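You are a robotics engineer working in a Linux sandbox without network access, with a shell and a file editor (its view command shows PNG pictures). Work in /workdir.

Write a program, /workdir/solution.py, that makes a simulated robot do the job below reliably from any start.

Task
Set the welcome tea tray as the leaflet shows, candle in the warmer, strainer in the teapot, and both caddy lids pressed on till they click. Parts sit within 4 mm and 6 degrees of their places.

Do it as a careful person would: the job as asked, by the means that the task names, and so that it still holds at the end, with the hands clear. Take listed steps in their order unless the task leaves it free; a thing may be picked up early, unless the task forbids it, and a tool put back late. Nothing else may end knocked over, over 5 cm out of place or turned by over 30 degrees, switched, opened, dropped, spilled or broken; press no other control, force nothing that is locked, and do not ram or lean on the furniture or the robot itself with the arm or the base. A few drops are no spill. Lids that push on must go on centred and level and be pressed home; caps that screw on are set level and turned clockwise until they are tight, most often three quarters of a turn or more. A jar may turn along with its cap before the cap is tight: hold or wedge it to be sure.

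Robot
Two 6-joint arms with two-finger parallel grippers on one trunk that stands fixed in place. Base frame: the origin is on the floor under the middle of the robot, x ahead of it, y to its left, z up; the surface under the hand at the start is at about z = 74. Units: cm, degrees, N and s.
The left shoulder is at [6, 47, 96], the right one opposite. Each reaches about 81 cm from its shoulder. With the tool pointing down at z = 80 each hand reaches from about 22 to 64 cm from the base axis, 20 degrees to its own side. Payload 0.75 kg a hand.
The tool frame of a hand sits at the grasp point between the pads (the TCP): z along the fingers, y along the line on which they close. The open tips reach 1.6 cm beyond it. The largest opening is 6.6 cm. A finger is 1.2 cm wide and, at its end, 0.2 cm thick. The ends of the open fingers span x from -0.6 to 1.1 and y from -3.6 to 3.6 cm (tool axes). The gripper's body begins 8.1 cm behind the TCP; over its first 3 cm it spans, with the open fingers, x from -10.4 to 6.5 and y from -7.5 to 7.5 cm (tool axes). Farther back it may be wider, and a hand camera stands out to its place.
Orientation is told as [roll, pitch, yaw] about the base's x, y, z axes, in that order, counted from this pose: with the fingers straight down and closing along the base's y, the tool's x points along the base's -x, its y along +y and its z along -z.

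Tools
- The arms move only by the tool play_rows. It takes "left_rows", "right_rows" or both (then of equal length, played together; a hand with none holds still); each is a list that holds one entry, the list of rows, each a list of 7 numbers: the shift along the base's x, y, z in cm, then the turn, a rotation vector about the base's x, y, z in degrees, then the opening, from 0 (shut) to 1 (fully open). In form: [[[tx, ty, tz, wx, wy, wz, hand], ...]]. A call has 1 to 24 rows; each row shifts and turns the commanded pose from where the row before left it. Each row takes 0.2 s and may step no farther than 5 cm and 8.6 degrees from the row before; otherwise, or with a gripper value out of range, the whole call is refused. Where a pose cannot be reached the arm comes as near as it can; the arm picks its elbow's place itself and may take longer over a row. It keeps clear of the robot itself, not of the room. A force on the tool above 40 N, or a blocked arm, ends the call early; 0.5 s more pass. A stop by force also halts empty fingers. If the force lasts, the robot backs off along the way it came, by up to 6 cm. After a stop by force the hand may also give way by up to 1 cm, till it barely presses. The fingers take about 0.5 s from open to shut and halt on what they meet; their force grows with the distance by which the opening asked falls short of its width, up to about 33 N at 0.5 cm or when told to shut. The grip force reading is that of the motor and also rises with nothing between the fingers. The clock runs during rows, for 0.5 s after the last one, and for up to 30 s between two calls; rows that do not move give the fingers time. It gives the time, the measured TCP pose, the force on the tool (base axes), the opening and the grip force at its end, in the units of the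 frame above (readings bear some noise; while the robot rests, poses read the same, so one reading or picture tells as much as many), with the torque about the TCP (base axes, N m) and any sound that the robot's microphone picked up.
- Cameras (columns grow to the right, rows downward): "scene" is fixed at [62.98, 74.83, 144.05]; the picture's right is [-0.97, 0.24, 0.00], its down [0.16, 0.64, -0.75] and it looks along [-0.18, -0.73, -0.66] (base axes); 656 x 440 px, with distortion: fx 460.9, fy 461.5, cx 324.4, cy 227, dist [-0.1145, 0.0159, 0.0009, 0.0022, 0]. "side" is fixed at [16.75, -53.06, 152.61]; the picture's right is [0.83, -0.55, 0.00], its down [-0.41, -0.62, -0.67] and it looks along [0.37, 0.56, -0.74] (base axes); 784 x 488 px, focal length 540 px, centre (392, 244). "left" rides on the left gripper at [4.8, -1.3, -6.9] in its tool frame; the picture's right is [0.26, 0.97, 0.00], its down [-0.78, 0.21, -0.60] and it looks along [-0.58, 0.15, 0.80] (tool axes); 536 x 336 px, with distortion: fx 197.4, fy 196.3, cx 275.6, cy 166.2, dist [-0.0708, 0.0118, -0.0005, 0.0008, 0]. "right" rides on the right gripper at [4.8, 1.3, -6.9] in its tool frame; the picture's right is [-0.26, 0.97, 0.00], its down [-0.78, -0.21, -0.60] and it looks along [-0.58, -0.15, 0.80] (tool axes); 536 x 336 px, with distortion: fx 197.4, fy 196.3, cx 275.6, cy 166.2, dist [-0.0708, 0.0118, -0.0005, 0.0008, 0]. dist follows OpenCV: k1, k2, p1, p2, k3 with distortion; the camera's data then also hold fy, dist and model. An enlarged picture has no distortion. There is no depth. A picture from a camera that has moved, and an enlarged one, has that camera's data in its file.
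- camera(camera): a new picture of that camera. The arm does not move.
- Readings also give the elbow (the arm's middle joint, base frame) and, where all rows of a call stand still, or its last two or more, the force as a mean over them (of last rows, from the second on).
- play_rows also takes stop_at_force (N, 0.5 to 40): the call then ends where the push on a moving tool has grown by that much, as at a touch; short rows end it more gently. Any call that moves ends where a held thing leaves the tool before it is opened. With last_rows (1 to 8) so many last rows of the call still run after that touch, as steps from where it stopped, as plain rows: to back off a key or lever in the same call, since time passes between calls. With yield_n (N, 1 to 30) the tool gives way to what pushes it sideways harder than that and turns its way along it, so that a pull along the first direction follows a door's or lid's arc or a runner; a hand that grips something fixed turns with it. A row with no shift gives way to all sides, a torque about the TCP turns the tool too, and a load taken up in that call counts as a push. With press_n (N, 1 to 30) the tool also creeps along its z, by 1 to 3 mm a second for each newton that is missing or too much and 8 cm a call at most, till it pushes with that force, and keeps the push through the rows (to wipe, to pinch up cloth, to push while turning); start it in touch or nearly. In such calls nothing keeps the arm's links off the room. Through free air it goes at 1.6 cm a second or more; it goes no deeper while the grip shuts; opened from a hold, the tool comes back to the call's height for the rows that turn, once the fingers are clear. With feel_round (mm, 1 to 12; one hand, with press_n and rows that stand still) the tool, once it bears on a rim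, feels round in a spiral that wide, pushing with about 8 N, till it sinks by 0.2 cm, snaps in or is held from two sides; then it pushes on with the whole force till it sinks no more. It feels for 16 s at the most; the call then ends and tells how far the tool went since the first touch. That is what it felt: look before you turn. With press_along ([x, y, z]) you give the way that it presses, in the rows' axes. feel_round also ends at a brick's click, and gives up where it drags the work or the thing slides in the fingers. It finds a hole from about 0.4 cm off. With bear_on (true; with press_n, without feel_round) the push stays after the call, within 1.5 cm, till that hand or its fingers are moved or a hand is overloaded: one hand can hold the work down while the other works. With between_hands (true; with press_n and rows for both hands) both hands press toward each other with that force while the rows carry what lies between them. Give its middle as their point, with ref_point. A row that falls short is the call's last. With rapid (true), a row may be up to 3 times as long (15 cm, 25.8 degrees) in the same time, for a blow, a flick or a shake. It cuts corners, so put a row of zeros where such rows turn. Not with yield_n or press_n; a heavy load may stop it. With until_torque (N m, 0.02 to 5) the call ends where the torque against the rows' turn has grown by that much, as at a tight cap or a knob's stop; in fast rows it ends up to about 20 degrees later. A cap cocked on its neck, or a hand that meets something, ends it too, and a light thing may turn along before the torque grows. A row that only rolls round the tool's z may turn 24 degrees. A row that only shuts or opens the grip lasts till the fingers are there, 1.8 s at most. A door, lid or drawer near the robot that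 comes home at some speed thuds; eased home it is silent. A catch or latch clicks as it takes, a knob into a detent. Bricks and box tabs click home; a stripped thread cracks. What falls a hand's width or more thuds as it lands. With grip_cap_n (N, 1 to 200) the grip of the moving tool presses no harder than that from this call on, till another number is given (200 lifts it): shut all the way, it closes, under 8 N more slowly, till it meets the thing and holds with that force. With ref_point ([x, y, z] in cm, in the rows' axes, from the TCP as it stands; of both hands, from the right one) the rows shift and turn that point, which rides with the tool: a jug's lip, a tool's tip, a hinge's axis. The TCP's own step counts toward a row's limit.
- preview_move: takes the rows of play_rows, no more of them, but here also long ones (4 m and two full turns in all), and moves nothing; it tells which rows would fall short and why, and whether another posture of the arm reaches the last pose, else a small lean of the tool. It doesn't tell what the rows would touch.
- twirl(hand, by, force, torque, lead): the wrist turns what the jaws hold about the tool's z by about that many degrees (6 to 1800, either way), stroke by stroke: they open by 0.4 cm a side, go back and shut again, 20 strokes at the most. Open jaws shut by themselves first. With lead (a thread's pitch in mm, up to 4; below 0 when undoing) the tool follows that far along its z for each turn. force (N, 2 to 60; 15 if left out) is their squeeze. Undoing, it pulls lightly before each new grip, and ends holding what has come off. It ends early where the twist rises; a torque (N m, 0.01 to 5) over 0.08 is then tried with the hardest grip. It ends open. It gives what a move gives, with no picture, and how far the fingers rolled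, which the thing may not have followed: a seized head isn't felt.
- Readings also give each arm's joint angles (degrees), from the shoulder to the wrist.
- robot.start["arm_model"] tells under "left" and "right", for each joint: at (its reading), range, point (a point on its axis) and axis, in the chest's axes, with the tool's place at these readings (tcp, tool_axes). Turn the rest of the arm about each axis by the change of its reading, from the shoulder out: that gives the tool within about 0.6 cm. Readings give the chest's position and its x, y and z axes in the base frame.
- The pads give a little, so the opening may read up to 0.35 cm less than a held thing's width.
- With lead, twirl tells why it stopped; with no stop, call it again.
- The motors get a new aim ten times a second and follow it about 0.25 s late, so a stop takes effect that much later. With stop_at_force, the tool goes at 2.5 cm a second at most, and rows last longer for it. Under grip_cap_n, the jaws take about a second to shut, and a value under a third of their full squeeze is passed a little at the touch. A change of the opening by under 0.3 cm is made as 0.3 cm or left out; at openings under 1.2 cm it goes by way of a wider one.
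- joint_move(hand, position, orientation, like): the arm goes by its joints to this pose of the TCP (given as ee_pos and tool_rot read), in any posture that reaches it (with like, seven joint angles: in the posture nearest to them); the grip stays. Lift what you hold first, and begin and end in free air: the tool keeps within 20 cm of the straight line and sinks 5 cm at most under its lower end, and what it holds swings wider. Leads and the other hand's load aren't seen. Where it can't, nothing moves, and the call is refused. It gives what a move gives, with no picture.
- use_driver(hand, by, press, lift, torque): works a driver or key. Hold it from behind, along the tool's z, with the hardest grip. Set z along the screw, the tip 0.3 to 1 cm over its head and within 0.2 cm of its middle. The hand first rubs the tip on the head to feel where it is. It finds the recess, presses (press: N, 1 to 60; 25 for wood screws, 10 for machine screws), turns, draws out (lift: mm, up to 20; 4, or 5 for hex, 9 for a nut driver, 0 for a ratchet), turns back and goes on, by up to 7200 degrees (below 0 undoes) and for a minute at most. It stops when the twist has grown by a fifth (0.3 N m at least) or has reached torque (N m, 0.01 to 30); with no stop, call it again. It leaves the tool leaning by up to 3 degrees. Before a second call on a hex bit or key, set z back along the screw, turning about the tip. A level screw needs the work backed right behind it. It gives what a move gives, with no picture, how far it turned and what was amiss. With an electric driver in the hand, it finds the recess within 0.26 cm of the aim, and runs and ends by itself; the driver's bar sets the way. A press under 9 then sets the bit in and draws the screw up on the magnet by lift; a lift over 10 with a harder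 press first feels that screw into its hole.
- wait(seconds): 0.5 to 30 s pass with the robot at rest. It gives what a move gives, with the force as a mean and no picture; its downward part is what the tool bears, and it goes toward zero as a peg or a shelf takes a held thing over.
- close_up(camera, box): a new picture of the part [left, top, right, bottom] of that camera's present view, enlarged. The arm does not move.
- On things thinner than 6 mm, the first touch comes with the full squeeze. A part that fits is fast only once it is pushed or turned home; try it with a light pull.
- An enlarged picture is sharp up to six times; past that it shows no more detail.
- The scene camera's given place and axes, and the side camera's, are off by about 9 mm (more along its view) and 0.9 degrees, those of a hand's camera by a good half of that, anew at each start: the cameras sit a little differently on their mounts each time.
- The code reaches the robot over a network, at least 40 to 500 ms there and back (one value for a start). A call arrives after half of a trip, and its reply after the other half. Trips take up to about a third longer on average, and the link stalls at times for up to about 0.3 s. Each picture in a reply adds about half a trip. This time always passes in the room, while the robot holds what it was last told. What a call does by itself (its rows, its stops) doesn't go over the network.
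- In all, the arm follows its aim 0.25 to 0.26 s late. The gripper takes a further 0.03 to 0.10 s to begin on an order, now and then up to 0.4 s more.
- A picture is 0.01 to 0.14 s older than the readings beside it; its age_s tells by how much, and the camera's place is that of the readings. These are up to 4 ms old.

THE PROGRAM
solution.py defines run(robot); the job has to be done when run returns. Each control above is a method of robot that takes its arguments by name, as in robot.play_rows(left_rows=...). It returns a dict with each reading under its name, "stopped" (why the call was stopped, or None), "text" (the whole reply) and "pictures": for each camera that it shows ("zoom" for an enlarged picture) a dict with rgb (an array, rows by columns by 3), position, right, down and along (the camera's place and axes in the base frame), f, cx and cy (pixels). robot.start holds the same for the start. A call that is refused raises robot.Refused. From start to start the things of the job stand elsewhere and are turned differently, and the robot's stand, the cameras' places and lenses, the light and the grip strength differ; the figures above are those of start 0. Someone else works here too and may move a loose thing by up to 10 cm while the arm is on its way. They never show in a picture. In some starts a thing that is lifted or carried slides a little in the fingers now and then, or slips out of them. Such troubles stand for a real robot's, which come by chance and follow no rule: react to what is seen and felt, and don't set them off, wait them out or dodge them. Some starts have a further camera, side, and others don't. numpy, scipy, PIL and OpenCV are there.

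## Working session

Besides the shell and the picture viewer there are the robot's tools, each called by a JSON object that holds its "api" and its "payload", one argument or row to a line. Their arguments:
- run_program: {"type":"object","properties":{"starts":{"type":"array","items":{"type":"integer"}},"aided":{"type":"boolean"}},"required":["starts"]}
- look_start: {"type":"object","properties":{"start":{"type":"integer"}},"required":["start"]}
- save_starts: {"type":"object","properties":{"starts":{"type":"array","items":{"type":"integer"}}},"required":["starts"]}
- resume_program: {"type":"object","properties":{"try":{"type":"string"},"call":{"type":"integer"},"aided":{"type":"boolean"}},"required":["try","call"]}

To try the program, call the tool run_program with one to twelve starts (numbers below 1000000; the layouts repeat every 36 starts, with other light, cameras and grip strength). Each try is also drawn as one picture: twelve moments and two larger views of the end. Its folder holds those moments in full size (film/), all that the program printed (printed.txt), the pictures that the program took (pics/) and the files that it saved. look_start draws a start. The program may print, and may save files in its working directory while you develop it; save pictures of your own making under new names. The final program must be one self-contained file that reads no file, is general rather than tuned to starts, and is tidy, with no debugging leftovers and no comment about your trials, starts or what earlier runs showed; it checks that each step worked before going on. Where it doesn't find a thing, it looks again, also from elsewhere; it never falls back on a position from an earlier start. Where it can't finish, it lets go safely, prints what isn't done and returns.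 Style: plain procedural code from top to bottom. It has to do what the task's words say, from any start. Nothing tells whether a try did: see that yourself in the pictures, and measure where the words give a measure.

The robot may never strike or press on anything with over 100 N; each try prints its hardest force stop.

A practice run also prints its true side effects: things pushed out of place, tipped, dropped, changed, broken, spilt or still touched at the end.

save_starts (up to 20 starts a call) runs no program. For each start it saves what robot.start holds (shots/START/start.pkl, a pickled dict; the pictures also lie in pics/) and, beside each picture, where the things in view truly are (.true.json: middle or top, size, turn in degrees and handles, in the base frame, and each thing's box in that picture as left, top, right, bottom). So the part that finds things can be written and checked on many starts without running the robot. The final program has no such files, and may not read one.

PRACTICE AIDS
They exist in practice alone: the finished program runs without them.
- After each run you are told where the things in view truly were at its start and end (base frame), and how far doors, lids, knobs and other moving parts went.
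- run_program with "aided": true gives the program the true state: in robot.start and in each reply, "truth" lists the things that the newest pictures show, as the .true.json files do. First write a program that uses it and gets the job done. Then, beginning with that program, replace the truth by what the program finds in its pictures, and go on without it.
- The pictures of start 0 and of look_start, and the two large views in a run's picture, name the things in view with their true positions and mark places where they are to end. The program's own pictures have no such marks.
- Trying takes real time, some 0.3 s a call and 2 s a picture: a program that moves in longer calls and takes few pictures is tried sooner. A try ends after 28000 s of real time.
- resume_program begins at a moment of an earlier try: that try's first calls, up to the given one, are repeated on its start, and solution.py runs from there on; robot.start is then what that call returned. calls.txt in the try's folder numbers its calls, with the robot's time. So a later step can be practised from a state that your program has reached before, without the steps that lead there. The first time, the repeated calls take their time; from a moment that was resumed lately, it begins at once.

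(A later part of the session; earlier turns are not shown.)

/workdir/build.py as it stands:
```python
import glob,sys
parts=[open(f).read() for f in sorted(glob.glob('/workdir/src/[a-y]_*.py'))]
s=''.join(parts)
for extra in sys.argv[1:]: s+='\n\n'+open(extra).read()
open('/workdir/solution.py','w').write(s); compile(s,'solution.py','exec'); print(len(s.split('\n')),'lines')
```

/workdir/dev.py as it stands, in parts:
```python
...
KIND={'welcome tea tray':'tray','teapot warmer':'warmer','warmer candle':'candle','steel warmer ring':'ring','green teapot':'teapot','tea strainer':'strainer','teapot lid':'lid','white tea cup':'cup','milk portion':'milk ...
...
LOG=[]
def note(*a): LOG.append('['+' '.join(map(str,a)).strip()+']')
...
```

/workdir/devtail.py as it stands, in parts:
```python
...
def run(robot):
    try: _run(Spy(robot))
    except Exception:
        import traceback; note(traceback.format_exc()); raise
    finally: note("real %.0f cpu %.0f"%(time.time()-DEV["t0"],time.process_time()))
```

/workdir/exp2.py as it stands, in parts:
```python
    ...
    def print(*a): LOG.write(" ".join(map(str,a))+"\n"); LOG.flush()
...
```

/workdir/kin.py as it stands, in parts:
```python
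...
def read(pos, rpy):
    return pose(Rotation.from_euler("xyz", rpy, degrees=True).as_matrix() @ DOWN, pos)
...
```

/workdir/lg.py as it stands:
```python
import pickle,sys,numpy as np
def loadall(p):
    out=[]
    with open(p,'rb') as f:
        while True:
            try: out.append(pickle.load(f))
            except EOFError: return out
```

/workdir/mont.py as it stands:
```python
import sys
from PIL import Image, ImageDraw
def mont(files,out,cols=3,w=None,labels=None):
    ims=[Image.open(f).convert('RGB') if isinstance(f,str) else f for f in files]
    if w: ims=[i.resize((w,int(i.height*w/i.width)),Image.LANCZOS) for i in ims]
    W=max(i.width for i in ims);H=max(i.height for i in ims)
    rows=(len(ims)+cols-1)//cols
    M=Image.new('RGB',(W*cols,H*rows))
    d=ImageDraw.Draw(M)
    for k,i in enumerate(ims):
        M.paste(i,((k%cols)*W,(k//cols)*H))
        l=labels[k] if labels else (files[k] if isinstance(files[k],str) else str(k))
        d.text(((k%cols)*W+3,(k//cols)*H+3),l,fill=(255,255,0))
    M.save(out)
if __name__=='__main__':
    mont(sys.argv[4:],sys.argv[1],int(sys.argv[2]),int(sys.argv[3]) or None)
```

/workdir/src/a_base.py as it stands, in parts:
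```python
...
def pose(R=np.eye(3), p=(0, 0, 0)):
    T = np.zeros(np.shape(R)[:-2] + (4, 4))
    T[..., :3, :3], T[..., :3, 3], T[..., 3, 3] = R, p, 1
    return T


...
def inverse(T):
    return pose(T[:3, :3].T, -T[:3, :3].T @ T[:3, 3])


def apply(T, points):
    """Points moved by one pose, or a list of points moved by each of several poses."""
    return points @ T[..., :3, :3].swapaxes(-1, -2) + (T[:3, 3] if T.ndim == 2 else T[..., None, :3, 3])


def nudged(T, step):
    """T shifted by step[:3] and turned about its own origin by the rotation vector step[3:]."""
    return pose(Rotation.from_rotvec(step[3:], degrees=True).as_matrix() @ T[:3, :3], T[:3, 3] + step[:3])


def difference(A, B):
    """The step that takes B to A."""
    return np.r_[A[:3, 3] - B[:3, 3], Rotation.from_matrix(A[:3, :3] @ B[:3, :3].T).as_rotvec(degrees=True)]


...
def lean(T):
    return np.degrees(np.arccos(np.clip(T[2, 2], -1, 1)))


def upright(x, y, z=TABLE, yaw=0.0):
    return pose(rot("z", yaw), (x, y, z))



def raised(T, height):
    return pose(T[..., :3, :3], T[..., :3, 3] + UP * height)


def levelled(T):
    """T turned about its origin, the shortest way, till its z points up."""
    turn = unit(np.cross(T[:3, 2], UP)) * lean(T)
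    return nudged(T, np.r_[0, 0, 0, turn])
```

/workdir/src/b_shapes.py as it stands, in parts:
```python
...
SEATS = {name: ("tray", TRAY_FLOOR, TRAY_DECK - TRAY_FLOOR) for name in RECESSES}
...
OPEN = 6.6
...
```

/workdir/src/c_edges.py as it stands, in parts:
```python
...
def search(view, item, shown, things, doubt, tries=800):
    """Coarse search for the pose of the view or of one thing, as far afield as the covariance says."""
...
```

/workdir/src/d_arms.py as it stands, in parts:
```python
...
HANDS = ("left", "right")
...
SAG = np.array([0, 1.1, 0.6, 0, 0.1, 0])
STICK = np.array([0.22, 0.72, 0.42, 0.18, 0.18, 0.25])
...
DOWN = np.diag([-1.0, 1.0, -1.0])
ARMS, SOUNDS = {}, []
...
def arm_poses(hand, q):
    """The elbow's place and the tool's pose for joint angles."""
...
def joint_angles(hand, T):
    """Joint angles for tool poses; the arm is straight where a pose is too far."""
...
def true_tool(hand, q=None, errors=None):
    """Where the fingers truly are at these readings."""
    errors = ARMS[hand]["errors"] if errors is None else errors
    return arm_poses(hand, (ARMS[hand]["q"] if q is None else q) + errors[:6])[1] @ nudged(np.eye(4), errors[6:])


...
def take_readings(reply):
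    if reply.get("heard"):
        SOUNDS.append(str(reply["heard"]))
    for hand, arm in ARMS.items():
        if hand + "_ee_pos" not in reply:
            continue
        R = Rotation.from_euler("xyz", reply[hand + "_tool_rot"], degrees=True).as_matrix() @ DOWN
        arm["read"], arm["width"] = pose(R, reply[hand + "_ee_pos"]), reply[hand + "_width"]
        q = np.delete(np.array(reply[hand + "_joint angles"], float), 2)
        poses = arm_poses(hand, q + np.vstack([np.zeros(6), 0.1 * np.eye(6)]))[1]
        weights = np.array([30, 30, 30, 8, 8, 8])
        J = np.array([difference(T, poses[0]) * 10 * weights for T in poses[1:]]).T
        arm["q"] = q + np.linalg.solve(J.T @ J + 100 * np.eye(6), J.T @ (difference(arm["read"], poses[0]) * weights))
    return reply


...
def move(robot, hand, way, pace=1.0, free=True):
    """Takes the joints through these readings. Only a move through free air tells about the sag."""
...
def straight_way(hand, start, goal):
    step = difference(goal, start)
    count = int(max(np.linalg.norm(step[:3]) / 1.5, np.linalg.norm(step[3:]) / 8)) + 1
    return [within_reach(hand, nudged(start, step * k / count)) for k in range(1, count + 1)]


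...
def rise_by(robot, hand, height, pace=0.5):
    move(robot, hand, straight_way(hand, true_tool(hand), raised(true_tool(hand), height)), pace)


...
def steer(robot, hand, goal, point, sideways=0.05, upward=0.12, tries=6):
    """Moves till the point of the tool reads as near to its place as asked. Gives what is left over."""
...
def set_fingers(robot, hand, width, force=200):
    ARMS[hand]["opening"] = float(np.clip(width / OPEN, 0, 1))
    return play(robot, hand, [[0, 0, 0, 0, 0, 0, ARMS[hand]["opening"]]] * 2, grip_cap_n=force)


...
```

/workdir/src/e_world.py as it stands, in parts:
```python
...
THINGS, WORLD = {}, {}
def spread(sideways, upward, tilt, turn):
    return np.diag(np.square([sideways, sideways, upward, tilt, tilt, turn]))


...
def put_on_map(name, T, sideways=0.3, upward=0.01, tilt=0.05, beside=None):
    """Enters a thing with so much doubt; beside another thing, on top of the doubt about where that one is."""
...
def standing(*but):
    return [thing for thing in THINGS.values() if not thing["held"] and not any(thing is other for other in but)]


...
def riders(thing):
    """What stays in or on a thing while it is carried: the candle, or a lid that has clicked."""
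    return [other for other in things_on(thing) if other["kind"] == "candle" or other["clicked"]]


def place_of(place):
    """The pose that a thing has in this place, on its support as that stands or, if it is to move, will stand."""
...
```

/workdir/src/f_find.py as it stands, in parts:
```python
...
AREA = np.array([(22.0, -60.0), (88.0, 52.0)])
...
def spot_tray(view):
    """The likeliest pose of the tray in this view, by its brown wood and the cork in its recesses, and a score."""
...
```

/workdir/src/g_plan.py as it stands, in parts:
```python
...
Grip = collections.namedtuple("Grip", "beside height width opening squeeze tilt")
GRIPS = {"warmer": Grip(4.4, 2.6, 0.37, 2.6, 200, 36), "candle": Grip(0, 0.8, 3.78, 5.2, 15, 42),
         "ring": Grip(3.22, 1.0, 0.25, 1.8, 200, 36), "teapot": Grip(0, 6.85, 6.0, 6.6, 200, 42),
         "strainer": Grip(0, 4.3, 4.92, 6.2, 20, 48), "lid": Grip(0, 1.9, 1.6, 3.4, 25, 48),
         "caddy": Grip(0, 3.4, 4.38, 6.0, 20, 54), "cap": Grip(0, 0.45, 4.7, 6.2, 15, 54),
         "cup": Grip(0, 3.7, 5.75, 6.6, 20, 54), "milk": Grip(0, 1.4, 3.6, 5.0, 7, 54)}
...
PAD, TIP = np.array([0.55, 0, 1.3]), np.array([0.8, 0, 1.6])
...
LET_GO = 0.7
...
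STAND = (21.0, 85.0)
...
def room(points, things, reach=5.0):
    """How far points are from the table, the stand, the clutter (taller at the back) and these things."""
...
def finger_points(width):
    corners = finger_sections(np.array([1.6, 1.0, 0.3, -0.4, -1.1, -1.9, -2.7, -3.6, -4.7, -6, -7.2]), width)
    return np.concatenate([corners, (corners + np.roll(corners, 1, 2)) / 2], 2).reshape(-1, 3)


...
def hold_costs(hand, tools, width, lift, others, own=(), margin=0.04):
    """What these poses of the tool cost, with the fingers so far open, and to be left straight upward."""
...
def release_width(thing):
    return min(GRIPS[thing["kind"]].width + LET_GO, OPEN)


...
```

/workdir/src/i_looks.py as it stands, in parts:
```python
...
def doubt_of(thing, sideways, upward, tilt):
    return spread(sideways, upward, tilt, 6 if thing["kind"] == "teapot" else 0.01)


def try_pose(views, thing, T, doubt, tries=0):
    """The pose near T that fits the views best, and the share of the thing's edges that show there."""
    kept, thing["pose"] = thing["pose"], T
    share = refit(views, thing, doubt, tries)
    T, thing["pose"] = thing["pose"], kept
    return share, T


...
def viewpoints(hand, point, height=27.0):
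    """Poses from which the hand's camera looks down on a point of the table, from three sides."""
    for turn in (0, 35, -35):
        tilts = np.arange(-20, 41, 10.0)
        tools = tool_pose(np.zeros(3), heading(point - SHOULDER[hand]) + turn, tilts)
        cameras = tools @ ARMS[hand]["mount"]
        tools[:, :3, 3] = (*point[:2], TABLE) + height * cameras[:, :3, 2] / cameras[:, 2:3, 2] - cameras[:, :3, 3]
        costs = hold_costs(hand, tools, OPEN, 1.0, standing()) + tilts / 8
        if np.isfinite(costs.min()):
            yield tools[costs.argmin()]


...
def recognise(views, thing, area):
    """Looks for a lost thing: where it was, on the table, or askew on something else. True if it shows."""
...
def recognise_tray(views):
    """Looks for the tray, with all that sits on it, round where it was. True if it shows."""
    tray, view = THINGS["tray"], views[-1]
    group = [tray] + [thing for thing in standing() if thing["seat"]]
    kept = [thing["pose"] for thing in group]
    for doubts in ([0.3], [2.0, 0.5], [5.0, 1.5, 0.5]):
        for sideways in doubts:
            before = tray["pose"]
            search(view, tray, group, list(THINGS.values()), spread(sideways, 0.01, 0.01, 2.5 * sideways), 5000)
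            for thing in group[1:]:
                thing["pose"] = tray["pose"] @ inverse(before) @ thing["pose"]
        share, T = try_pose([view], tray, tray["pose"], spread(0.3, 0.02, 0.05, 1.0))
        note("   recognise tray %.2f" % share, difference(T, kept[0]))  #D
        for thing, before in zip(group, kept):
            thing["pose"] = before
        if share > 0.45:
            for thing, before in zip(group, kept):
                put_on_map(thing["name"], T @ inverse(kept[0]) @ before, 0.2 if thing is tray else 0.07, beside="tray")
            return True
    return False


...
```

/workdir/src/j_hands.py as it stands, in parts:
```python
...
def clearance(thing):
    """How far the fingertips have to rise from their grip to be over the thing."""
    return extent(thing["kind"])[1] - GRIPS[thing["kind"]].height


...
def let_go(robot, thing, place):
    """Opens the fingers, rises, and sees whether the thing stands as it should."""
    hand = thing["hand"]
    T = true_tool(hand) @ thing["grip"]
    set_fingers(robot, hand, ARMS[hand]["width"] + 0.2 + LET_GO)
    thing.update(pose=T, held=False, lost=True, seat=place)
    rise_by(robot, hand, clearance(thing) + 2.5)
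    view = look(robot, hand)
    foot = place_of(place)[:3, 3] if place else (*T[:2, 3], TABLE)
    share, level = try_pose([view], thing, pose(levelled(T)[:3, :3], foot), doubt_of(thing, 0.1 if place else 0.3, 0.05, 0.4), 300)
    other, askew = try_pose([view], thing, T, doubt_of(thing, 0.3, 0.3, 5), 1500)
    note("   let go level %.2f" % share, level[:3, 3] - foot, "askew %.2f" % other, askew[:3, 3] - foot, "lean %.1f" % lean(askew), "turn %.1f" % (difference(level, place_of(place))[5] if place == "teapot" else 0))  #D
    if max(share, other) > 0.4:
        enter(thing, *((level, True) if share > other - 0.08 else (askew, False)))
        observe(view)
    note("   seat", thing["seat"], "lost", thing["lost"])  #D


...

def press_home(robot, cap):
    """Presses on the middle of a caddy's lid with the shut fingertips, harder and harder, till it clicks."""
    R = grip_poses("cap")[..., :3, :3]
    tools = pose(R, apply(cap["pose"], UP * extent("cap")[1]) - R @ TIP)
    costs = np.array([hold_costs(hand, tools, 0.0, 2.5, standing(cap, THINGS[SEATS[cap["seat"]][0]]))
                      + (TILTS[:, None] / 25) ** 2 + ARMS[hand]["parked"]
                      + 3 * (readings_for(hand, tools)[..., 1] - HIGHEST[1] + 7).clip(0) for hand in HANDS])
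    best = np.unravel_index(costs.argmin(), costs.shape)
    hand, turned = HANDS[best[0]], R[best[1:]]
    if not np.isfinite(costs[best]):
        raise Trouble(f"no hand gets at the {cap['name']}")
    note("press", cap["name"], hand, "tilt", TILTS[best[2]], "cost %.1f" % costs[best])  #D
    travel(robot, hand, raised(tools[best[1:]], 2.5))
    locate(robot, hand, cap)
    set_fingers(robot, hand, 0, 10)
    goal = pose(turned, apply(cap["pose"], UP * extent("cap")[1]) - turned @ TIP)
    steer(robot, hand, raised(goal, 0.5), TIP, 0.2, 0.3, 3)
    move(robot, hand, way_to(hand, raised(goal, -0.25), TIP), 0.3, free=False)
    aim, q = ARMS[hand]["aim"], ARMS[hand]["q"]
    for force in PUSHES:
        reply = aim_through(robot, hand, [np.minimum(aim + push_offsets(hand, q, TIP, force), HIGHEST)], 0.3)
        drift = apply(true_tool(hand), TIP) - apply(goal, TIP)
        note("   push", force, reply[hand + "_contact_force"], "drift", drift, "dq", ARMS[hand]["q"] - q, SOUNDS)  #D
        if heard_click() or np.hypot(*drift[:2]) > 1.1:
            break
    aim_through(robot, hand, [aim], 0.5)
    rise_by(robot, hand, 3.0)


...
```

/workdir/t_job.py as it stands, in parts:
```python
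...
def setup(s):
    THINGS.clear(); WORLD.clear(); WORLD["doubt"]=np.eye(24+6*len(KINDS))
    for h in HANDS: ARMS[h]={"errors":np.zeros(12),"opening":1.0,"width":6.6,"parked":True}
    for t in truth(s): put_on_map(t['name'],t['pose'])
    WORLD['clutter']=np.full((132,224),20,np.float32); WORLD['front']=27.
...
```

```bash
cd /workdir; cat >> lg.py <<'E'

def restore(run,call,D):
    """Loads the state of the look at this call into the namespace D; gives the view."""
    import glob,copy
    S=loadall(f'/workdir/runs/{run}/snaps.pkl')
    s=[v for v in S if v['call']==call][-1]
    w=[v for v in S if v['world'] and v['call']>=call][0]
    D['ARMS'].clear(); D['ARMS'].update(copy.deepcopy(s['arms'])); D['THINGS'].clear(); D['THINGS'].update(copy.deepcopy(s['things']))
    D['WORLD'].clear(); D['WORLD'].update(copy.deepcopy(w['world']))
    for t in D['THINGS'].values():
        for k,v in dict(lost=False,seat=None,clicked=False,askew=False).items(): t.setdefault(k,v)
    f=glob.glob(f'/workdir/runs/{run}/pics/{call:03d}_{s["hand"]}.png')[0]
    v=D['load'](f); v.update(hand=s['hand'],tool=s['tool']); D['prepare'](v); v['pose']=s['pose']; v['found']=s['found']; v['truth']=s['truth']; v['file']=f
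    return v
E
ls runs/013_start1/pics | sed -n 1,6p
cat > t_rec.py <<'E'
from dev import *
import dev; from lg import *
D=vars(dev)
v=restore('013_start1',114,D); t=THINGS['strainer']; t['lost']=True; print(t['pose'][:3,3])
t0=time.process_time(); print(recognise([v],t,np.clip(t['pose'][:2,3]+[(-16,-16),(16,16)],*AREA)),t['pose'][:3,3],t['askew'],time.process_time()-t0); print(LOG); LOG.clear()
for sh in ((3,2,5),(8,-5,10),(-4,8,-15)):
    v=restore('013_start16',176,D) if 0 else restore('013_start2',177,D)
    for n in('warmer','ring'): THINGS[n]['seat']=n
    M=nudged(THINGS['tray']['pose'],np.r_[sh[0],sh[1],0,0,0,sh[2]])@inverse(THINGS['tray']['pose'])
    for n in('tray','warmer','ring'): THINGS[n]['pose']=M@THINGS[n]['pose']
    t0=time.process_time(); print(recognise_tray([v]),time.process_time()-t0,LOG); LOG.clear()
print([ (T[:3,3],180-lean(T)) for p in ((35,20,74),(60,0,74),(74,-20,74)) for T in viewpoints('right',np.array(p))])
# post-release tests
for run,items in (('013_start2',[(52,'warmer'),(73,'candle'),(95,'ring'),(121,'teapot'),(189,'green'),(213,'red'),(279,'cup 1')]),):
  for call,n in items:
    v=restore(run,call,D); t=THINGS[n]; t['lost']=True
    for m in SEATS:
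        if m==n: break
    for m in ('warmer','ring','teapot','green','red'): THINGS[m]['seat']=m if THINGS[m]['pose'][2,3]>74.4 else None
    T=t['pose']; foot=place_of(n)[:3,3]
    a,A=try_pose([v],t,pose(levelled(T)[:3,:3],foot),doubt_of(t,.1,.05,.4),300); b,B=try_pose([v],t,T,doubt_of(t,.3,.3,5),1500)
    tr=[(x['tilt'],x['foot_top_z']) for x in v['truth'] if KIND.get(x['name'])==t['kind'] and np.linalg.norm(np.array(x['centre'][:2])-foot[:2])<3]
    print(call,n,'level %.2f'%a,A[:3,3]-foot,'askew %.2f'%b,B[:3,3]-foot,'lean %.1f'%lean(B),tr)
E
export OMP_NUM_THREADS=1 OPENBLAS_NUM_THREADS=1; python3 t_rec.py; grep -n "let go" runs/013_start16/log.txt | cut -c1-90
```

```text
000_left.json
000_left.png
000_right.json
000_right.png
000_scene.json
000_scene.png
[32.58 12.44 74.  ]
False [32.58 12.44 74.  ] False 0.526243443
['[recognise level 0.43 [33.02 11.89 74.01] False]', '[recognise askew 0.50 [33.13 11.58 75.58] lean 9]', '[recognise level 0.42 [38.5  -2.19 74.  ] False]', '[recognise askew 0.53 [38.99 -2.42 74.62] lean 12]', '[recognise askew 0.53 [37.31  0.26 75.81] lean 5]']
12:52|   let go [-0.06 -0.03  0.13  0.10 -4.03  0.02] lean 4.0
21:74|   let go [-0.03 -0.03  0.06 -1.45  0.64 -0.23] lean 1.6
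33:95|   let go [ 0.10  0.22  0.33 -0.90  0.38 -1.41] lean 1.0
42:118|   let go [ 0.01 -0.03 -0.44 -0.17 -0.32  0.01] lean 0.4
51:137|   let go [-0.02  0.07 -0.25 -0.05 -0.19  0.34] lean 0.2
60:156|   let go [ 0.08  0.03 -0.10  0.21  0.06 -0.17] lean 0.2
72:177|   let go [-0.14 -0.23  0.64 -4.30  6.74 -0.47] lean 8.0
81:198|   let go [ 0.00  0.08  0.06  0.24  0.02 -0.22] lean 0.2
113:221|   let go [ 0.89  0.76 -4.15  3.97 -5.02  0.23] lean 6.4
145:244|   let go [ 1.20  0.72 -4.06  2.37 -2.99 -0.46] lean 3.8
154:265|   let go [ 0.01 -0.02 -0.08  0.55 -0.05  0.07] lean 0.6
163:284|   let go [-0.05  0.10 -0.06  0.11  0.51  0.19] lean 0.5
172:306|   let go [ 0.07 -0.13 -0.00 -0.01 -0.13  0.28] lean 0.1
181:330|   let go [-0.12  0.04  0.08  0.60  0.47 -1.07] lean 0.8Traceback (most recent call last):
  File "/workdir/t_rec.py", line 7, in <module>
    v=restore('013_start16',176,D) if 0 else restore('013_start2',177,D)
                                             ~~~~~~~^^^^^^^^^^^^^^^^^^^^
  File "/workdir/lg.py", line 19, in restore
    f=glob.glob(f'/workdir/runs/{run}/pics/{call:03d}_{s["hand"]}.png')[0]
      ~~~~~~~~~~~~~~~~~~~~~~~~~~~~~~~~~~~~~~~~~~~~~~~~~~~~~~~~~~~~~~~~~^^^
IndexError: list index out of range
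```

```bash
cd /workdir; ls runs/013_start2/pics | grep png | tr '\n' ' ' | cut -c1-700; echo; sed -n '1,8p;30,34p' runs/013_start2/calls.txt | cut -c1-150; python3 -c "
from lg import *
print([v['call'] for v in loadall('runs/013_start2/snaps.pkl')][:30])"
```

```text
000_left.png 000_right.png 000_scene.png 000_side.png 005_left.png 007_left.png 010_left.png 012_left.png 015_left.png 017_left.png 020_left.png 022_right.png 025_right.png 027_right.png 030_right.png 032_right.png 035_right.png 037_right.png 040_left.png 044_left.png 050_left.png 052_left.png 058_left.png 061_left.png 064_left.png 069_left.png 073_left.png 078_left.png 080_left.png 086_left.png 089_left.png 092_left.png 096_left.png 101_left.png 103_left.png 109_left.png 112_left.png 115_left.png 119_left.png 125_left.png 131_left.png 133_left.png 139_left.png 142_left.png 145_left.png 149_left.png 153_left.png 158_left.png 161_left.png 166_left.png 169_left.png 172_left.png 176_left.png 17

1 1.9 s joint_move
2 3.6 s joint_move
3 6.6 s play_rows
4 6.7 s camera
5 9.5 s play_rows
6 9.6 s camera
7 12.7 s play_rows
8 12.7 s camera
30 45.2 s camera
31 60.2 s play_rows
32 60.3 s camera
33 61.9 s play_rows
34 62.9 s play_rows
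[4, 6, 8, 10, 12, 14, 16, 18, 20, 22, 24, 26, 28, 30, 32, 36, 40, 42, 47, 49, 52, 56, 59, 63, 65, 70, 73, 75, 79, 83]
```

```bash
cd /workdir; python3 - <<'E'
s=open('lg.py').read()
s=s.replace("""    f=glob.glob(f'/workdir/runs/{run}/pics/{call:03d}_{s["hand"]}.png')[0]
""","""    f=picture(run,call)
""")
s+='''

def picture(run,call):
    import glob,os
    calls=[int(l.split()[0]) for l in open(f'/workdir/runs/{run}/calls.txt') if l.split()[-1]=='camera']
    F=sorted(glob.glob(f'/workdir/runs/{run}/pics/*.png'),key=lambda f:int(os.path.basename(f).split('_')[0]))
    return [f for f in F if not os.path.basename(f).startswith('000')][calls.index(call)]
'''
open('lg.py','w').write(s)
s=open('t_rec.py').read()
s=s.replace("(('013_start2',[","(('013_start16',[(52,'warmer'),(74,'candle'),(95,'ring'),(118,'teapot'),(137,'strainer'),(156,'lid'),(177,'green'),(221,'cap 1'),(265,'cup 1'),(306,'milk 1')]),('013_start2',[").replace("for m in ('warmer','ring','teapot','green','red')","for m in ('warmer','ring','teapot','strainer','green','red')").replace("T=t['pose']; foot=place_of(n)[:3,3]","T=t['pose']; foot=place_of(n)[:3,3]\n    if n=='cap 1': T=pose(T[:3,:3],foot)")
open('t_rec.py','w').write(s)
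E
export OMP_NUM_THREADS=1 OPENBLAS_NUM_THREADS=1; python3 t_rec.py
```

```text
[32.58 12.44 74.  ]
True [33.5  18.82 74.02] False 0.479073934
['[recognise level 0.16 [33.31 13.32 74.01] False]', '[recognise askew 0.22 [32.84 12.74 73.68] lean 27]', '[recognise level 0.83 [33.5  18.82 74.02] False]', '[recognise askew 0.84 [33.5  18.83 74.07] lean 1]', '[recognise askew 0.84 [33.43 18.81 74.12] lean 0]']
True 2.54711318 ['[recognise tray 0.23 [-0.69 -0.19  0.   -0.   -0.01  1.11]]', '[recognise tray 0.59 [-2.92 -2.08  0.03  0.   -0.   -4.7 ]]']
False 4.694939094 ['[recognise tray 0.26 [ 1.01  0.04 -0.    0.    0.01  1.21]]', '[recognise tray 0.28 [ 2.18  3.67 -0.01 -0.    0.01 -4.75]]', '[recognise tray 0.32 [ 2.01  3.89 -0.01 -0.   -0.01 -5.68]]']
False 3.7449862009999997 ['[recognise tray 0.16 [-0.44 -0.42  0.   -0.   -0.    0.91]]', '[recognise tray 0.28 [ 1.42 -5.72 -0.01  0.01  0.01 -8.36]]', '[recognise tray 0.31 [ 1.42 -5.73 -0.   -0.01  0.01 -8.33]]']
[(array([21.61,  2.43, 94.72]), np.float64(10.000000000000028)), (array([34.11, -2.07, 94.72]), np.float64(10.000000000000028)), (array([ 4.01,  8.8 , 95.86]), np.float64(19.99999999999997)), (array([ 40.34, -10.08,  94.72]), np.float64(10.000000000000028)), (array([ 49.68, -19.53,  94.72]), np.float64(10.000000000000028)), (array([27.21,  3.27, 95.86]), np.float64(19.99999999999997)), (array([ 52.11, -22.98,  94.72]), np.float64(10.000000000000028)), (array([ 57.78, -35.  ,  94.72]), np.float64(10.000000000000028)), (array([44.16, -6.04, 95.86]), np.float64(19.99999999999997))]
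52 warmer level 0.83 [-0.12 -0.03 -0.07] askew 0.84 [-0.09 -0.04 -0.11] lean 0.8 [(0, [74.6, 78.8])]
74 candle level 0.82 [0.03 0.02 0.  ] askew 0.84 [0.03 0.01 0.  ] lean 0.5 [(0, [75.0, 76.6])]
95 ring level 0.39 [0.27 0.13 0.04] askew 0.75 [0.17 0.13 1.19] lean 14.0 [(14, [78.0, 82.3])]
118 teapot level 0.65 [-0.11 -0.04 -0.18] askew 0.69 [ 0.   -0.03 -0.28] lean 0.4 [(0, [79.0, 86.4])]
137 strainer level 0.71 [-0.09  0.06 -0.17] askew 0.71 [-0.05  0.05 -0.24] lean 0.1 [(0, [82.4, 87.4])]
156 lid level 0.60 [ 0.06  0.04 -0.04] askew 0.59 [ 0.09  0.02 -0.11] lean 0.1 [(0, [86.7, 89.8])]
177 green level 0.81 [-0.01 -0.09  0.08] askew 0.82 [-0.07 -0.13  0.18] lean 0.4 [(0, [74.6, 80.6])]
221 cap 1 level 0.64 [-0.05 -0.06 -0.29] askew 0.75 [ 0.1   0.16 -0.4 ] lean 0.5 [(0, [79.6, 81.2])]
265 cup 1 level 0.82 [-0.   -0.05 -0.05] askew 0.80 [ 0.02 -0.01 -0.08] lean 0.7 [(0, [74.6, 79.8])]
306 milk 1 level 0.84 [ 0.07 -0.13 -0.  ] askew 0.82 [ 0.07 -0.13 -0.01] lean 0.2 [(0, [74.6, 77.1])]
52 warmer level 0.83 [-0.12 -0.02 -0.08] askew 0.84 [-0.1  -0.02 -0.1 ] lean 0.5 [(0, [74.6, 78.8])]
73 candle level 0.68 [ 0.07  0.01 -0.05] askew 0.76 [-0.09  0.12  0.01] lean 5.1 [(0, [75.0, 76.6])]
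95 ring level 0.74 [0.15 0.05 0.05] askew 0.74 [0.15 0.04 0.09] lean 0.6 [(0, [78.2, 79.9])]
121 teapot level 0.39 [-0.09  0.19  0.02] askew 0.69 [ 1.1  -0.22  0.77] lean 19.8 [(21, [76.5, 89.8])]
189 green level 0.76 [-0.01  0.07 -0.  ] askew 0.78 [ 0.02  0.1  -0.01] lean 0.6 [(0, [74.6, 80.6])]
213 red level 0.75 [-0.1  -0.01  0.02] askew 0.77 [-0.17 -0.05  0.05] lean 0.7 [(0, [74.6, 80.6])]
279 cup 1 level 0.83 [-0.06 -0.06 -0.03] askew 0.84 [-0.06 -0.03 -0.04] lean 0.6 [(0, [74.6, 79.8])]
```

```bash
cd /workdir; export OMP_NUM_THREADS=1; python3 - <<'E'
from dev import *
from lg import *
S=loadall('runs/013_start16/snaps.pkl')
cs=[v['call'] for v in S if 84<v['call']<112]
for v in S:
    if v['call'] in cs: print(v['call'],[(t['centre'],t['tilt']) for t in v['truth'] if 'ring' in t['name']],v['arm']['width'])
mont([Image.open(picture('013_start16',c)).crop((120,30,420,300)) for c in cs[1:4]],'pics/ring.png',3,450,[str(c) for c in cs[1:4]])
E
sed -n 22,34p runs/013_start16/log.txt | cut -c1-150
```

```text
85 [([52.2, 8.9, 80.4], 0)] 0.17
90 [([52.3, 9.0, 79.3], 1)] 0.17
92 [([52.4, 9.1, 79.0], 0)] 0.17
95 [([52.7, 9.2, 80.1], 14)] 1.09
99 [([52.2, 9.0, 79.0], 0)] 6.6
104 [([52.2, 9.0, 79.0], 0)] 6.6
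109 [([52.2, 9.0, 79.0], 0)] 5.94
111 [([52.2, 9.0, 79.0], 0)] 5.94
74|ring left cost 1.8 tilt 6 True [52.46  8.53 78.29]
76|   locate 0.78 [-0.00 -0.01  0.01 -0.01 -0.03  0.00]
79|   locate 0.72 [-0.00  0.00  0.01 -0.03 -0.06  0.00]
80|   grip miss [-0.04  0.10  0.02] width 0.17
83|   in hand 0.75 [-0.36 -0.01 -0.02 -0.00 -1.61  1.88]
85|   in hand 0.75 [-0.00  0.01  0.00 -0.27 -0.02  0.00]
89|   lower from [-0.14  0.32 -0.38] left [ 0.04 -0.02  0.27]
90|   in hand 0.74 [ 0.02 -0.06 -0.12  0.15  0.09  0.30]
91|      >> None ['the left tool went since the first touch: [0.03, 0.3, 0.0]']
91|   felt None ['t: 153.8', 'the left tool went since the first touch: [0.03, 0.3, 0.0]'] 0.11629952562823576
92|   in hand 0.70 [ 0.02  0.01 -0.02 -0.19 -0.10 -0.13]
95|   let go [ 0.10  0.22  0.33 -0.90  0.38 -1.41] lean 1.0
95|teapot left cost 3.0 tilt 18 True [52.53  8.70 79.49]
```

View /workdir/pics/ring.png

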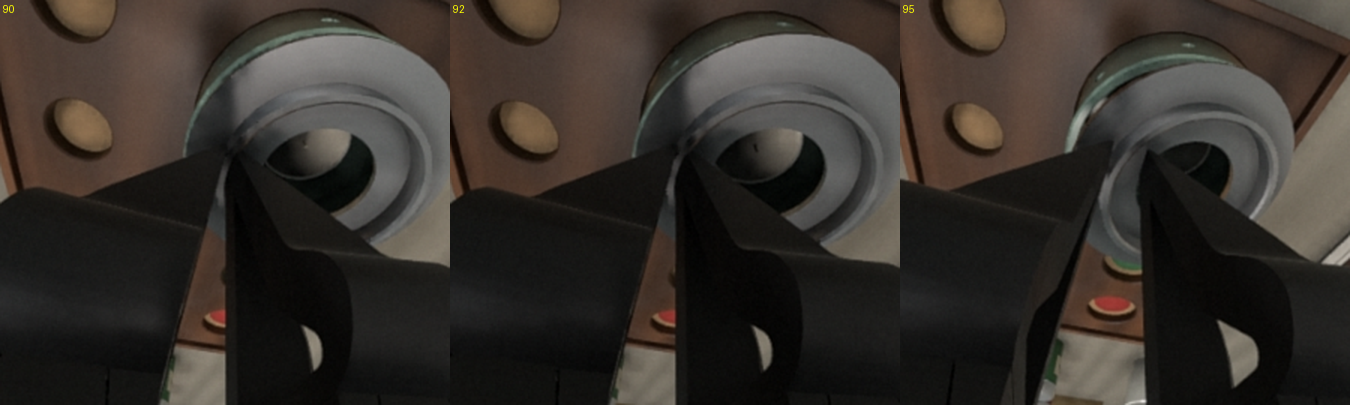

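```bash
cd /workdir; python3 - <<'E'
def sub(path,a,b):
    s=open(path).read(); assert a in s,(path,a); open(path,'w').write(s.replace(a,b,1))
sub('src/j_hands.py','''    hand = thing["hand"]
    T = true_tool(hand) @ thing["grip"]
    set_fingers(robot, hand, ARMS[hand]["width"] + 0.2 + LET_GO)
    thing.update(pose=T, held=False, lost=True, seat=place)
    rise_by(robot, hand, clearance(thing) + 2.5)
''','''    hand, wide = thing["hand"], GRIPS[thing["kind"]].opening
    tool = true_tool(hand)
    T, roomy = tool @ thing["grip"], room(apply(tool, finger_points(wide)), standing(*riders(thing))).min() > 0.15
    set_fingers(robot, hand, wide if roomy else release_width(thing))
    thing.update(pose=T, held=False, lost=True, seat=place)
    note("   sprang", apply(inverse(tool) @ true_tool(hand), PAD) - PAD, roomy)  #D
    if abs(apply(inverse(tool) @ true_tool(hand), PAD)[1]) > 0.2:
        steer(robot, hand, tool, PAD, 0.2, 0.5, 2)
    move(robot, hand, straight_way(hand, true_tool(hand), raised(tool, clearance(thing) + 2.5)), 0.5)
''')
sub('src/j_hands.py','share > other - 0.08','share > other - 0.12')
sub('src/g_plan.py','"ring": Grip(3.22, 1.0, 0.25, 1.8, 200, 36)','"ring": Grip(3.22, 1.0, 0.25, 2.2, 200, 36)')
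sub('src/i_looks.py','''        costs = hold_costs(hand, tools, OPEN, 1.0, standing()) + tilts / 8
''','''        costs = np.where(tools[:, 0, 3] > STAND[0], hold_costs(hand, tools, OPEN, 1.0, standing()) + tilts / 8, np.inf)
''')
sub('src/i_looks.py','''    for doubts in ([0.3], [2.0, 0.5], [5.0, 1.5, 0.5]):
        for sideways in doubts:
            before = tray["pose"]
            search(view, tray, group, list(THINGS.values()), spread(sideways, 0.01, 0.01, 2.5 * sideways), 5000)
            for thing in group[1:]:
                thing["pose"] = tray["pose"] @ inverse(before) @ thing["pose"]
        share, T = try_pose([view], tray, tray["pose"], spread(0.3, 0.02, 0.05, 1.0))
        note("   recognise tray %.2f" % share, difference(T, kept[0]))  #D
        for thing, before in zip(group, kept):
            thing["pose"] = before
        if share > 0.45:
            for thing, before in zip(group, kept):
                put_on_map(thing["name"], T @ inverse(kept[0]) @ before, 0.2 if thing is tray else 0.07, beside="tray")
            return True
    return False
''','''    spotted = spot_tray(view)[1]
    if spotted[:, 0] @ kept[0][:, 0] < 0:
        spotted = spotted @ upright(0, 0, 0, 180)
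    for T, doubts in ((kept[0], [0.3]), (spotted, [2.0, 0.6]), (kept[0], [5.0, 2.0, 0.6])):
        for sideways in doubts + [0.2]:
            for thing, before in zip(group, kept):
                thing["pose"] = T @ inverse(kept[0]) @ before
            search(view, tray, group, list(THINGS.values()), spread(sideways, 0.01, 0.01, 3 * sideways), 4000)
            T = tray["pose"]
        share, T = try_pose([view], tray, T, spread(0.3, 0.02, 0.05, 1.0))
        note("   recognise tray %.2f" % share, difference(T, kept[0]))  #D
        if share > 0.5:
            for thing, before in zip(group, kept):
                put_on_map(thing["name"], T @ inverse(kept[0]) @ before, 0.2 if thing is tray else 0.07, beside="tray")
            return True
    for thing, before in zip(group, kept):
        thing["pose"] = before
    return False
''')
E
cat > t_mock.py <<'E'
# kinematic mock: runs the whole control flow without pictures
from dev import *
import dev,copy
from t_job import setup
D=vars(dev)
class Mock:
    class Refused(Exception): pass
    def __init__(s): s.cmd={}; s.w={h:6.6 for h in HANDS}; s.n=0; s.t=0; s.q={}
    def reply(s,**x):
        r={'stopped':None,'text':''}; s.n+=1
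        for h in s.cmd:
            aim=joint_angles(h,s.cmd[h])+SAG
            s.q[h]=np.clip(s.q.get(h,aim),aim-STICK,aim+STICK); q=s.q[h]; T=arm_poses(h,q)[1]
            r.update({h+'_ee_pos':T[:3,3].tolist(),h+'_tool_rot':Rotation.from_matrix(T[:3,:3]@DOWN).as_euler('xyz',degrees=True).tolist(),h+'_width':s.w[h],h+'_joint angles':np.insert(q,2,0).tolist(),h+'_contact_force':[0,0,0]})
        r.update(x); return r
    def joint_move(s,hand,position,orientation,like):
        s.cmd[hand]=pose(Rotation.from_euler('xyz',orientation,degrees=True).as_matrix()@DOWN,position); return s.reply()
    def wait(s,seconds): return s.reply()
    def play_rows(s,**k):
        import inspect as I
        for h in HANDS:
            if h+'_rows' in k:
                rows=k[h+'_rows'][0]; assert len(rows)<=24
                for r in rows:
                    assert np.linalg.norm(r[:3])<=5 and np.linalg.norm(r[3:6])<=8.6,r
                    s.cmd[h]=nudged(s.cmd[h],np.array(r[:6]))
                s.t+=.5+.2*len(rows)
                s.w[h]=max(rows[-1][6]*6.6,GRIPS[s.target['kind']].width-.1 if s.target and rows[-1][6]==0 else 0)
        if any(f.function=='press_home' for f in I.stack()[:4]) and I.stack()[2].function=='aim_through' and I.stack()[3].function=='press_home': return s.reply(heard='snap')
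        return s.reply()
R=Mock(); R.target=None
def survey(robot):
    keep={h:dict(a) for h,a in ARMS.items()}; setup(S); ARMS.update(keep)
    for h in HANDS: ARMS[h]['mount']=pose(np.array([[.26,.97,0],[-.78,.21,-.6],[-.58,.15,.8]]).T,(4.8,-1.3,-6.9))
    return True
def look(robot,hand): return {'hand':hand,'q':ARMS[hand]['q'],'found':{}}
_take=D['take']
def take(robot,leg): R.target=leg['thing']; _take(robot,leg)
D.update(survey=survey,look=look,observe=lambda v,*a:{},try_pose=lambda v,t,T,d,n=0:(.8,T),take=take)
for S in map(int,sys.argv[1:]):
    LOG.clear(); R.__init__(); t0=time.process_time(); D['run'](R); print(S,R.n,'calls %.0f s'%R.t,'cpu %.0f'%(time.process_time()-t0),[l for l in LOG if 'TROUBLE' in l or 'press' in l or 'END' in l])
    if len(sys.argv)==2: print('\n'.join(LOG[:40]))
E
export OMP_NUM_THREADS=1 OPENBLAS_NUM_THREADS=1; python3 t_mock.py 18 | cut -c1-200; python3 t_mock.py 0 19 30; python3 t_rec.py | sed -n 4,6p
```

```text
The tray is set.
18 242 calls 432 s cpu 4 ['[press cap 2 left tilt 48.0 cost 4.8]', '[press cap 1 right tilt 48.0 cost 4.8]', '[END []]']
[first place candle 1.8 -> inf]
[candle -> candle left cost 2.5 tilt 6 spot False]
[locate 0.80 [0. 0. 0. 0. 0. 0.]]
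[locate 0.80 [0. 0. 0. 0. 0. 0.]]
[grip miss [ 0. -0.  0.] width 3.6799999999999997]
[set down candle candle [38.6 32.7 74.4]]
[in hand 0.80 [ 0. -0.  0. -0.  0.  0.]]
[in hand 0.80 [0. 0. 0. 0. 0. 0.]]
[lower from [ 0.07 -0.03  0.98] to -0.15 left [ 0.04 -0.02 -0.08]]
[in hand 0.80 [-0.  0.  0. -0. -0.  0.]]
[down? [ 0.   -0.   -0.08] highest -0.05 lean 1.0]
[sprang [ 0. -0. -0.] False]
[let go level 0.80 [0. 0. 0.] askew 0.80 [ 0.   -0.   -0.08] lean 1.0 turn 0.0]
[seat candle lost False]
[warmer -> warmer left cost 2.8 tilt 18 spot False]
[locate 0.80 [0. 0. 0. 0. 0. 0.]]
[locate 0.80 [0. 0. 0. 0. 0. 0.]]
[grip miss [ 0.03 -0.02  0.07] width 0.27]
[set down warmer warmer [63.84 14.77 74.82]]
[in hand 0.80 [ 0. -0. -0.  0. -0. -0.]]
[in hand 0.80 [ 0.  0.  0. -0. -0. -0.]]
[lower from [ 0.06 -0.02  1.26] to -0.15 left [ 0.04 -0.01 -0.1 ]]
[in hand 0.80 [ 0. -0.  0. -0. -0.  0.]]
[down? [ 0.    0.01 -0.1 ] highest -0.01 lean 1.1]
[sprang [-0.  0.  0.] True]
[let go level 0.80 [0. 0. 0.] askew 0.80 [ 0.    0.01 -0.1 ] lean 1.1 turn 0.0]
[seat warmer lost False]
[ring -> ring left cost 3.2 tilt 24 spot False]
[locate 0.80 [0. 0. 0. 0. 0. 0.]]
[locate 0.80 [0. 0. 0. 0. 0. 0.]]
[grip miss [ 0.01 -0.    0.07] width 0.15]
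[set down ring ring [63.84 14.77 78.32]]
[in hand 0.80 [-0. -0.  0. -0.  0. -0.]]
[in hand 0.80 [-0.  0.  0.  0. -0.  0.]]
[lower from [ 0.05 -0.03  1.23] to -0.15 left [ 0.03 -0.02 -0.1 ]]
[in hand 0.80 [ 0.  0.  0.  0. -0.  0.]]
[down? [-0.   0.  -0.1] highest -0.00 lean 1.4]
[sprang [-0. -0. -0.] True]
[let go level 0.80 [0. 0. 0.] askew 0.80 [-0.   0.  -0.1] lean 1.4 turn 0.0]
[seat ring lost False]
The tray is set.
0 244 calls 440 s cpu 4 ['[press cap 1 right tilt 54.0 cost 6.3]', '[press cap 2 right tilt 36.0 cost 3.4]', '[END []]']
The tray is set.
19 255 calls 488 s cpu 4 ['[press cap 1 right tilt 30.0 cost 2.8]', '[press cap 2 left tilt 24.0 cost 2.8]', '[END []]']
The tray is set.
30 239 calls 425 s cpu 4 ['[press cap 1 right tilt 36.0 cost 3.2]', '[press cap 2 right tilt 24.0 cost 2.1]', '[END []]']
True 4.54785139 ['[recognise tray 0.23 [-0.7  -0.21  0.01 -0.   -0.    1.1 ]]', '[recognise tray 0.34 [ 28.68 -10.89   0.03  -0.39  -0.17  74.15]]', '[recognise tray 0.58 [-3.   -2.    0.01  0.01  0.   -5.  ]]']
False 4.754073721999999 ['[recognise tray 0.24 [ 0.99  0.1  -0.    0.    0.01  1.88]]', '[recognise tray 0.34 [23.68 -3.89  0.03 -0.38 -0.18 69.15]]', '[recognise tray 0.32 [  3.06   3.65   0.01  -0.     0.03 -10.34]]']
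False 4.242748179000001 ['[recognise tray 0.14 [-0.43 -0.48  0.01 -0.   -0.    1.11]]', '[recognise tray 0.37 [ 30.6  -15.51   0.04  -0.11   0.44 -85.83]]', '[recognise tray 0.40 [  0.54  -4.55   0.01   0.     0.01 -16.91]]']
```

```bash
cd /workdir; python3 build.py devtail.py
```

```text
1910 lines
```

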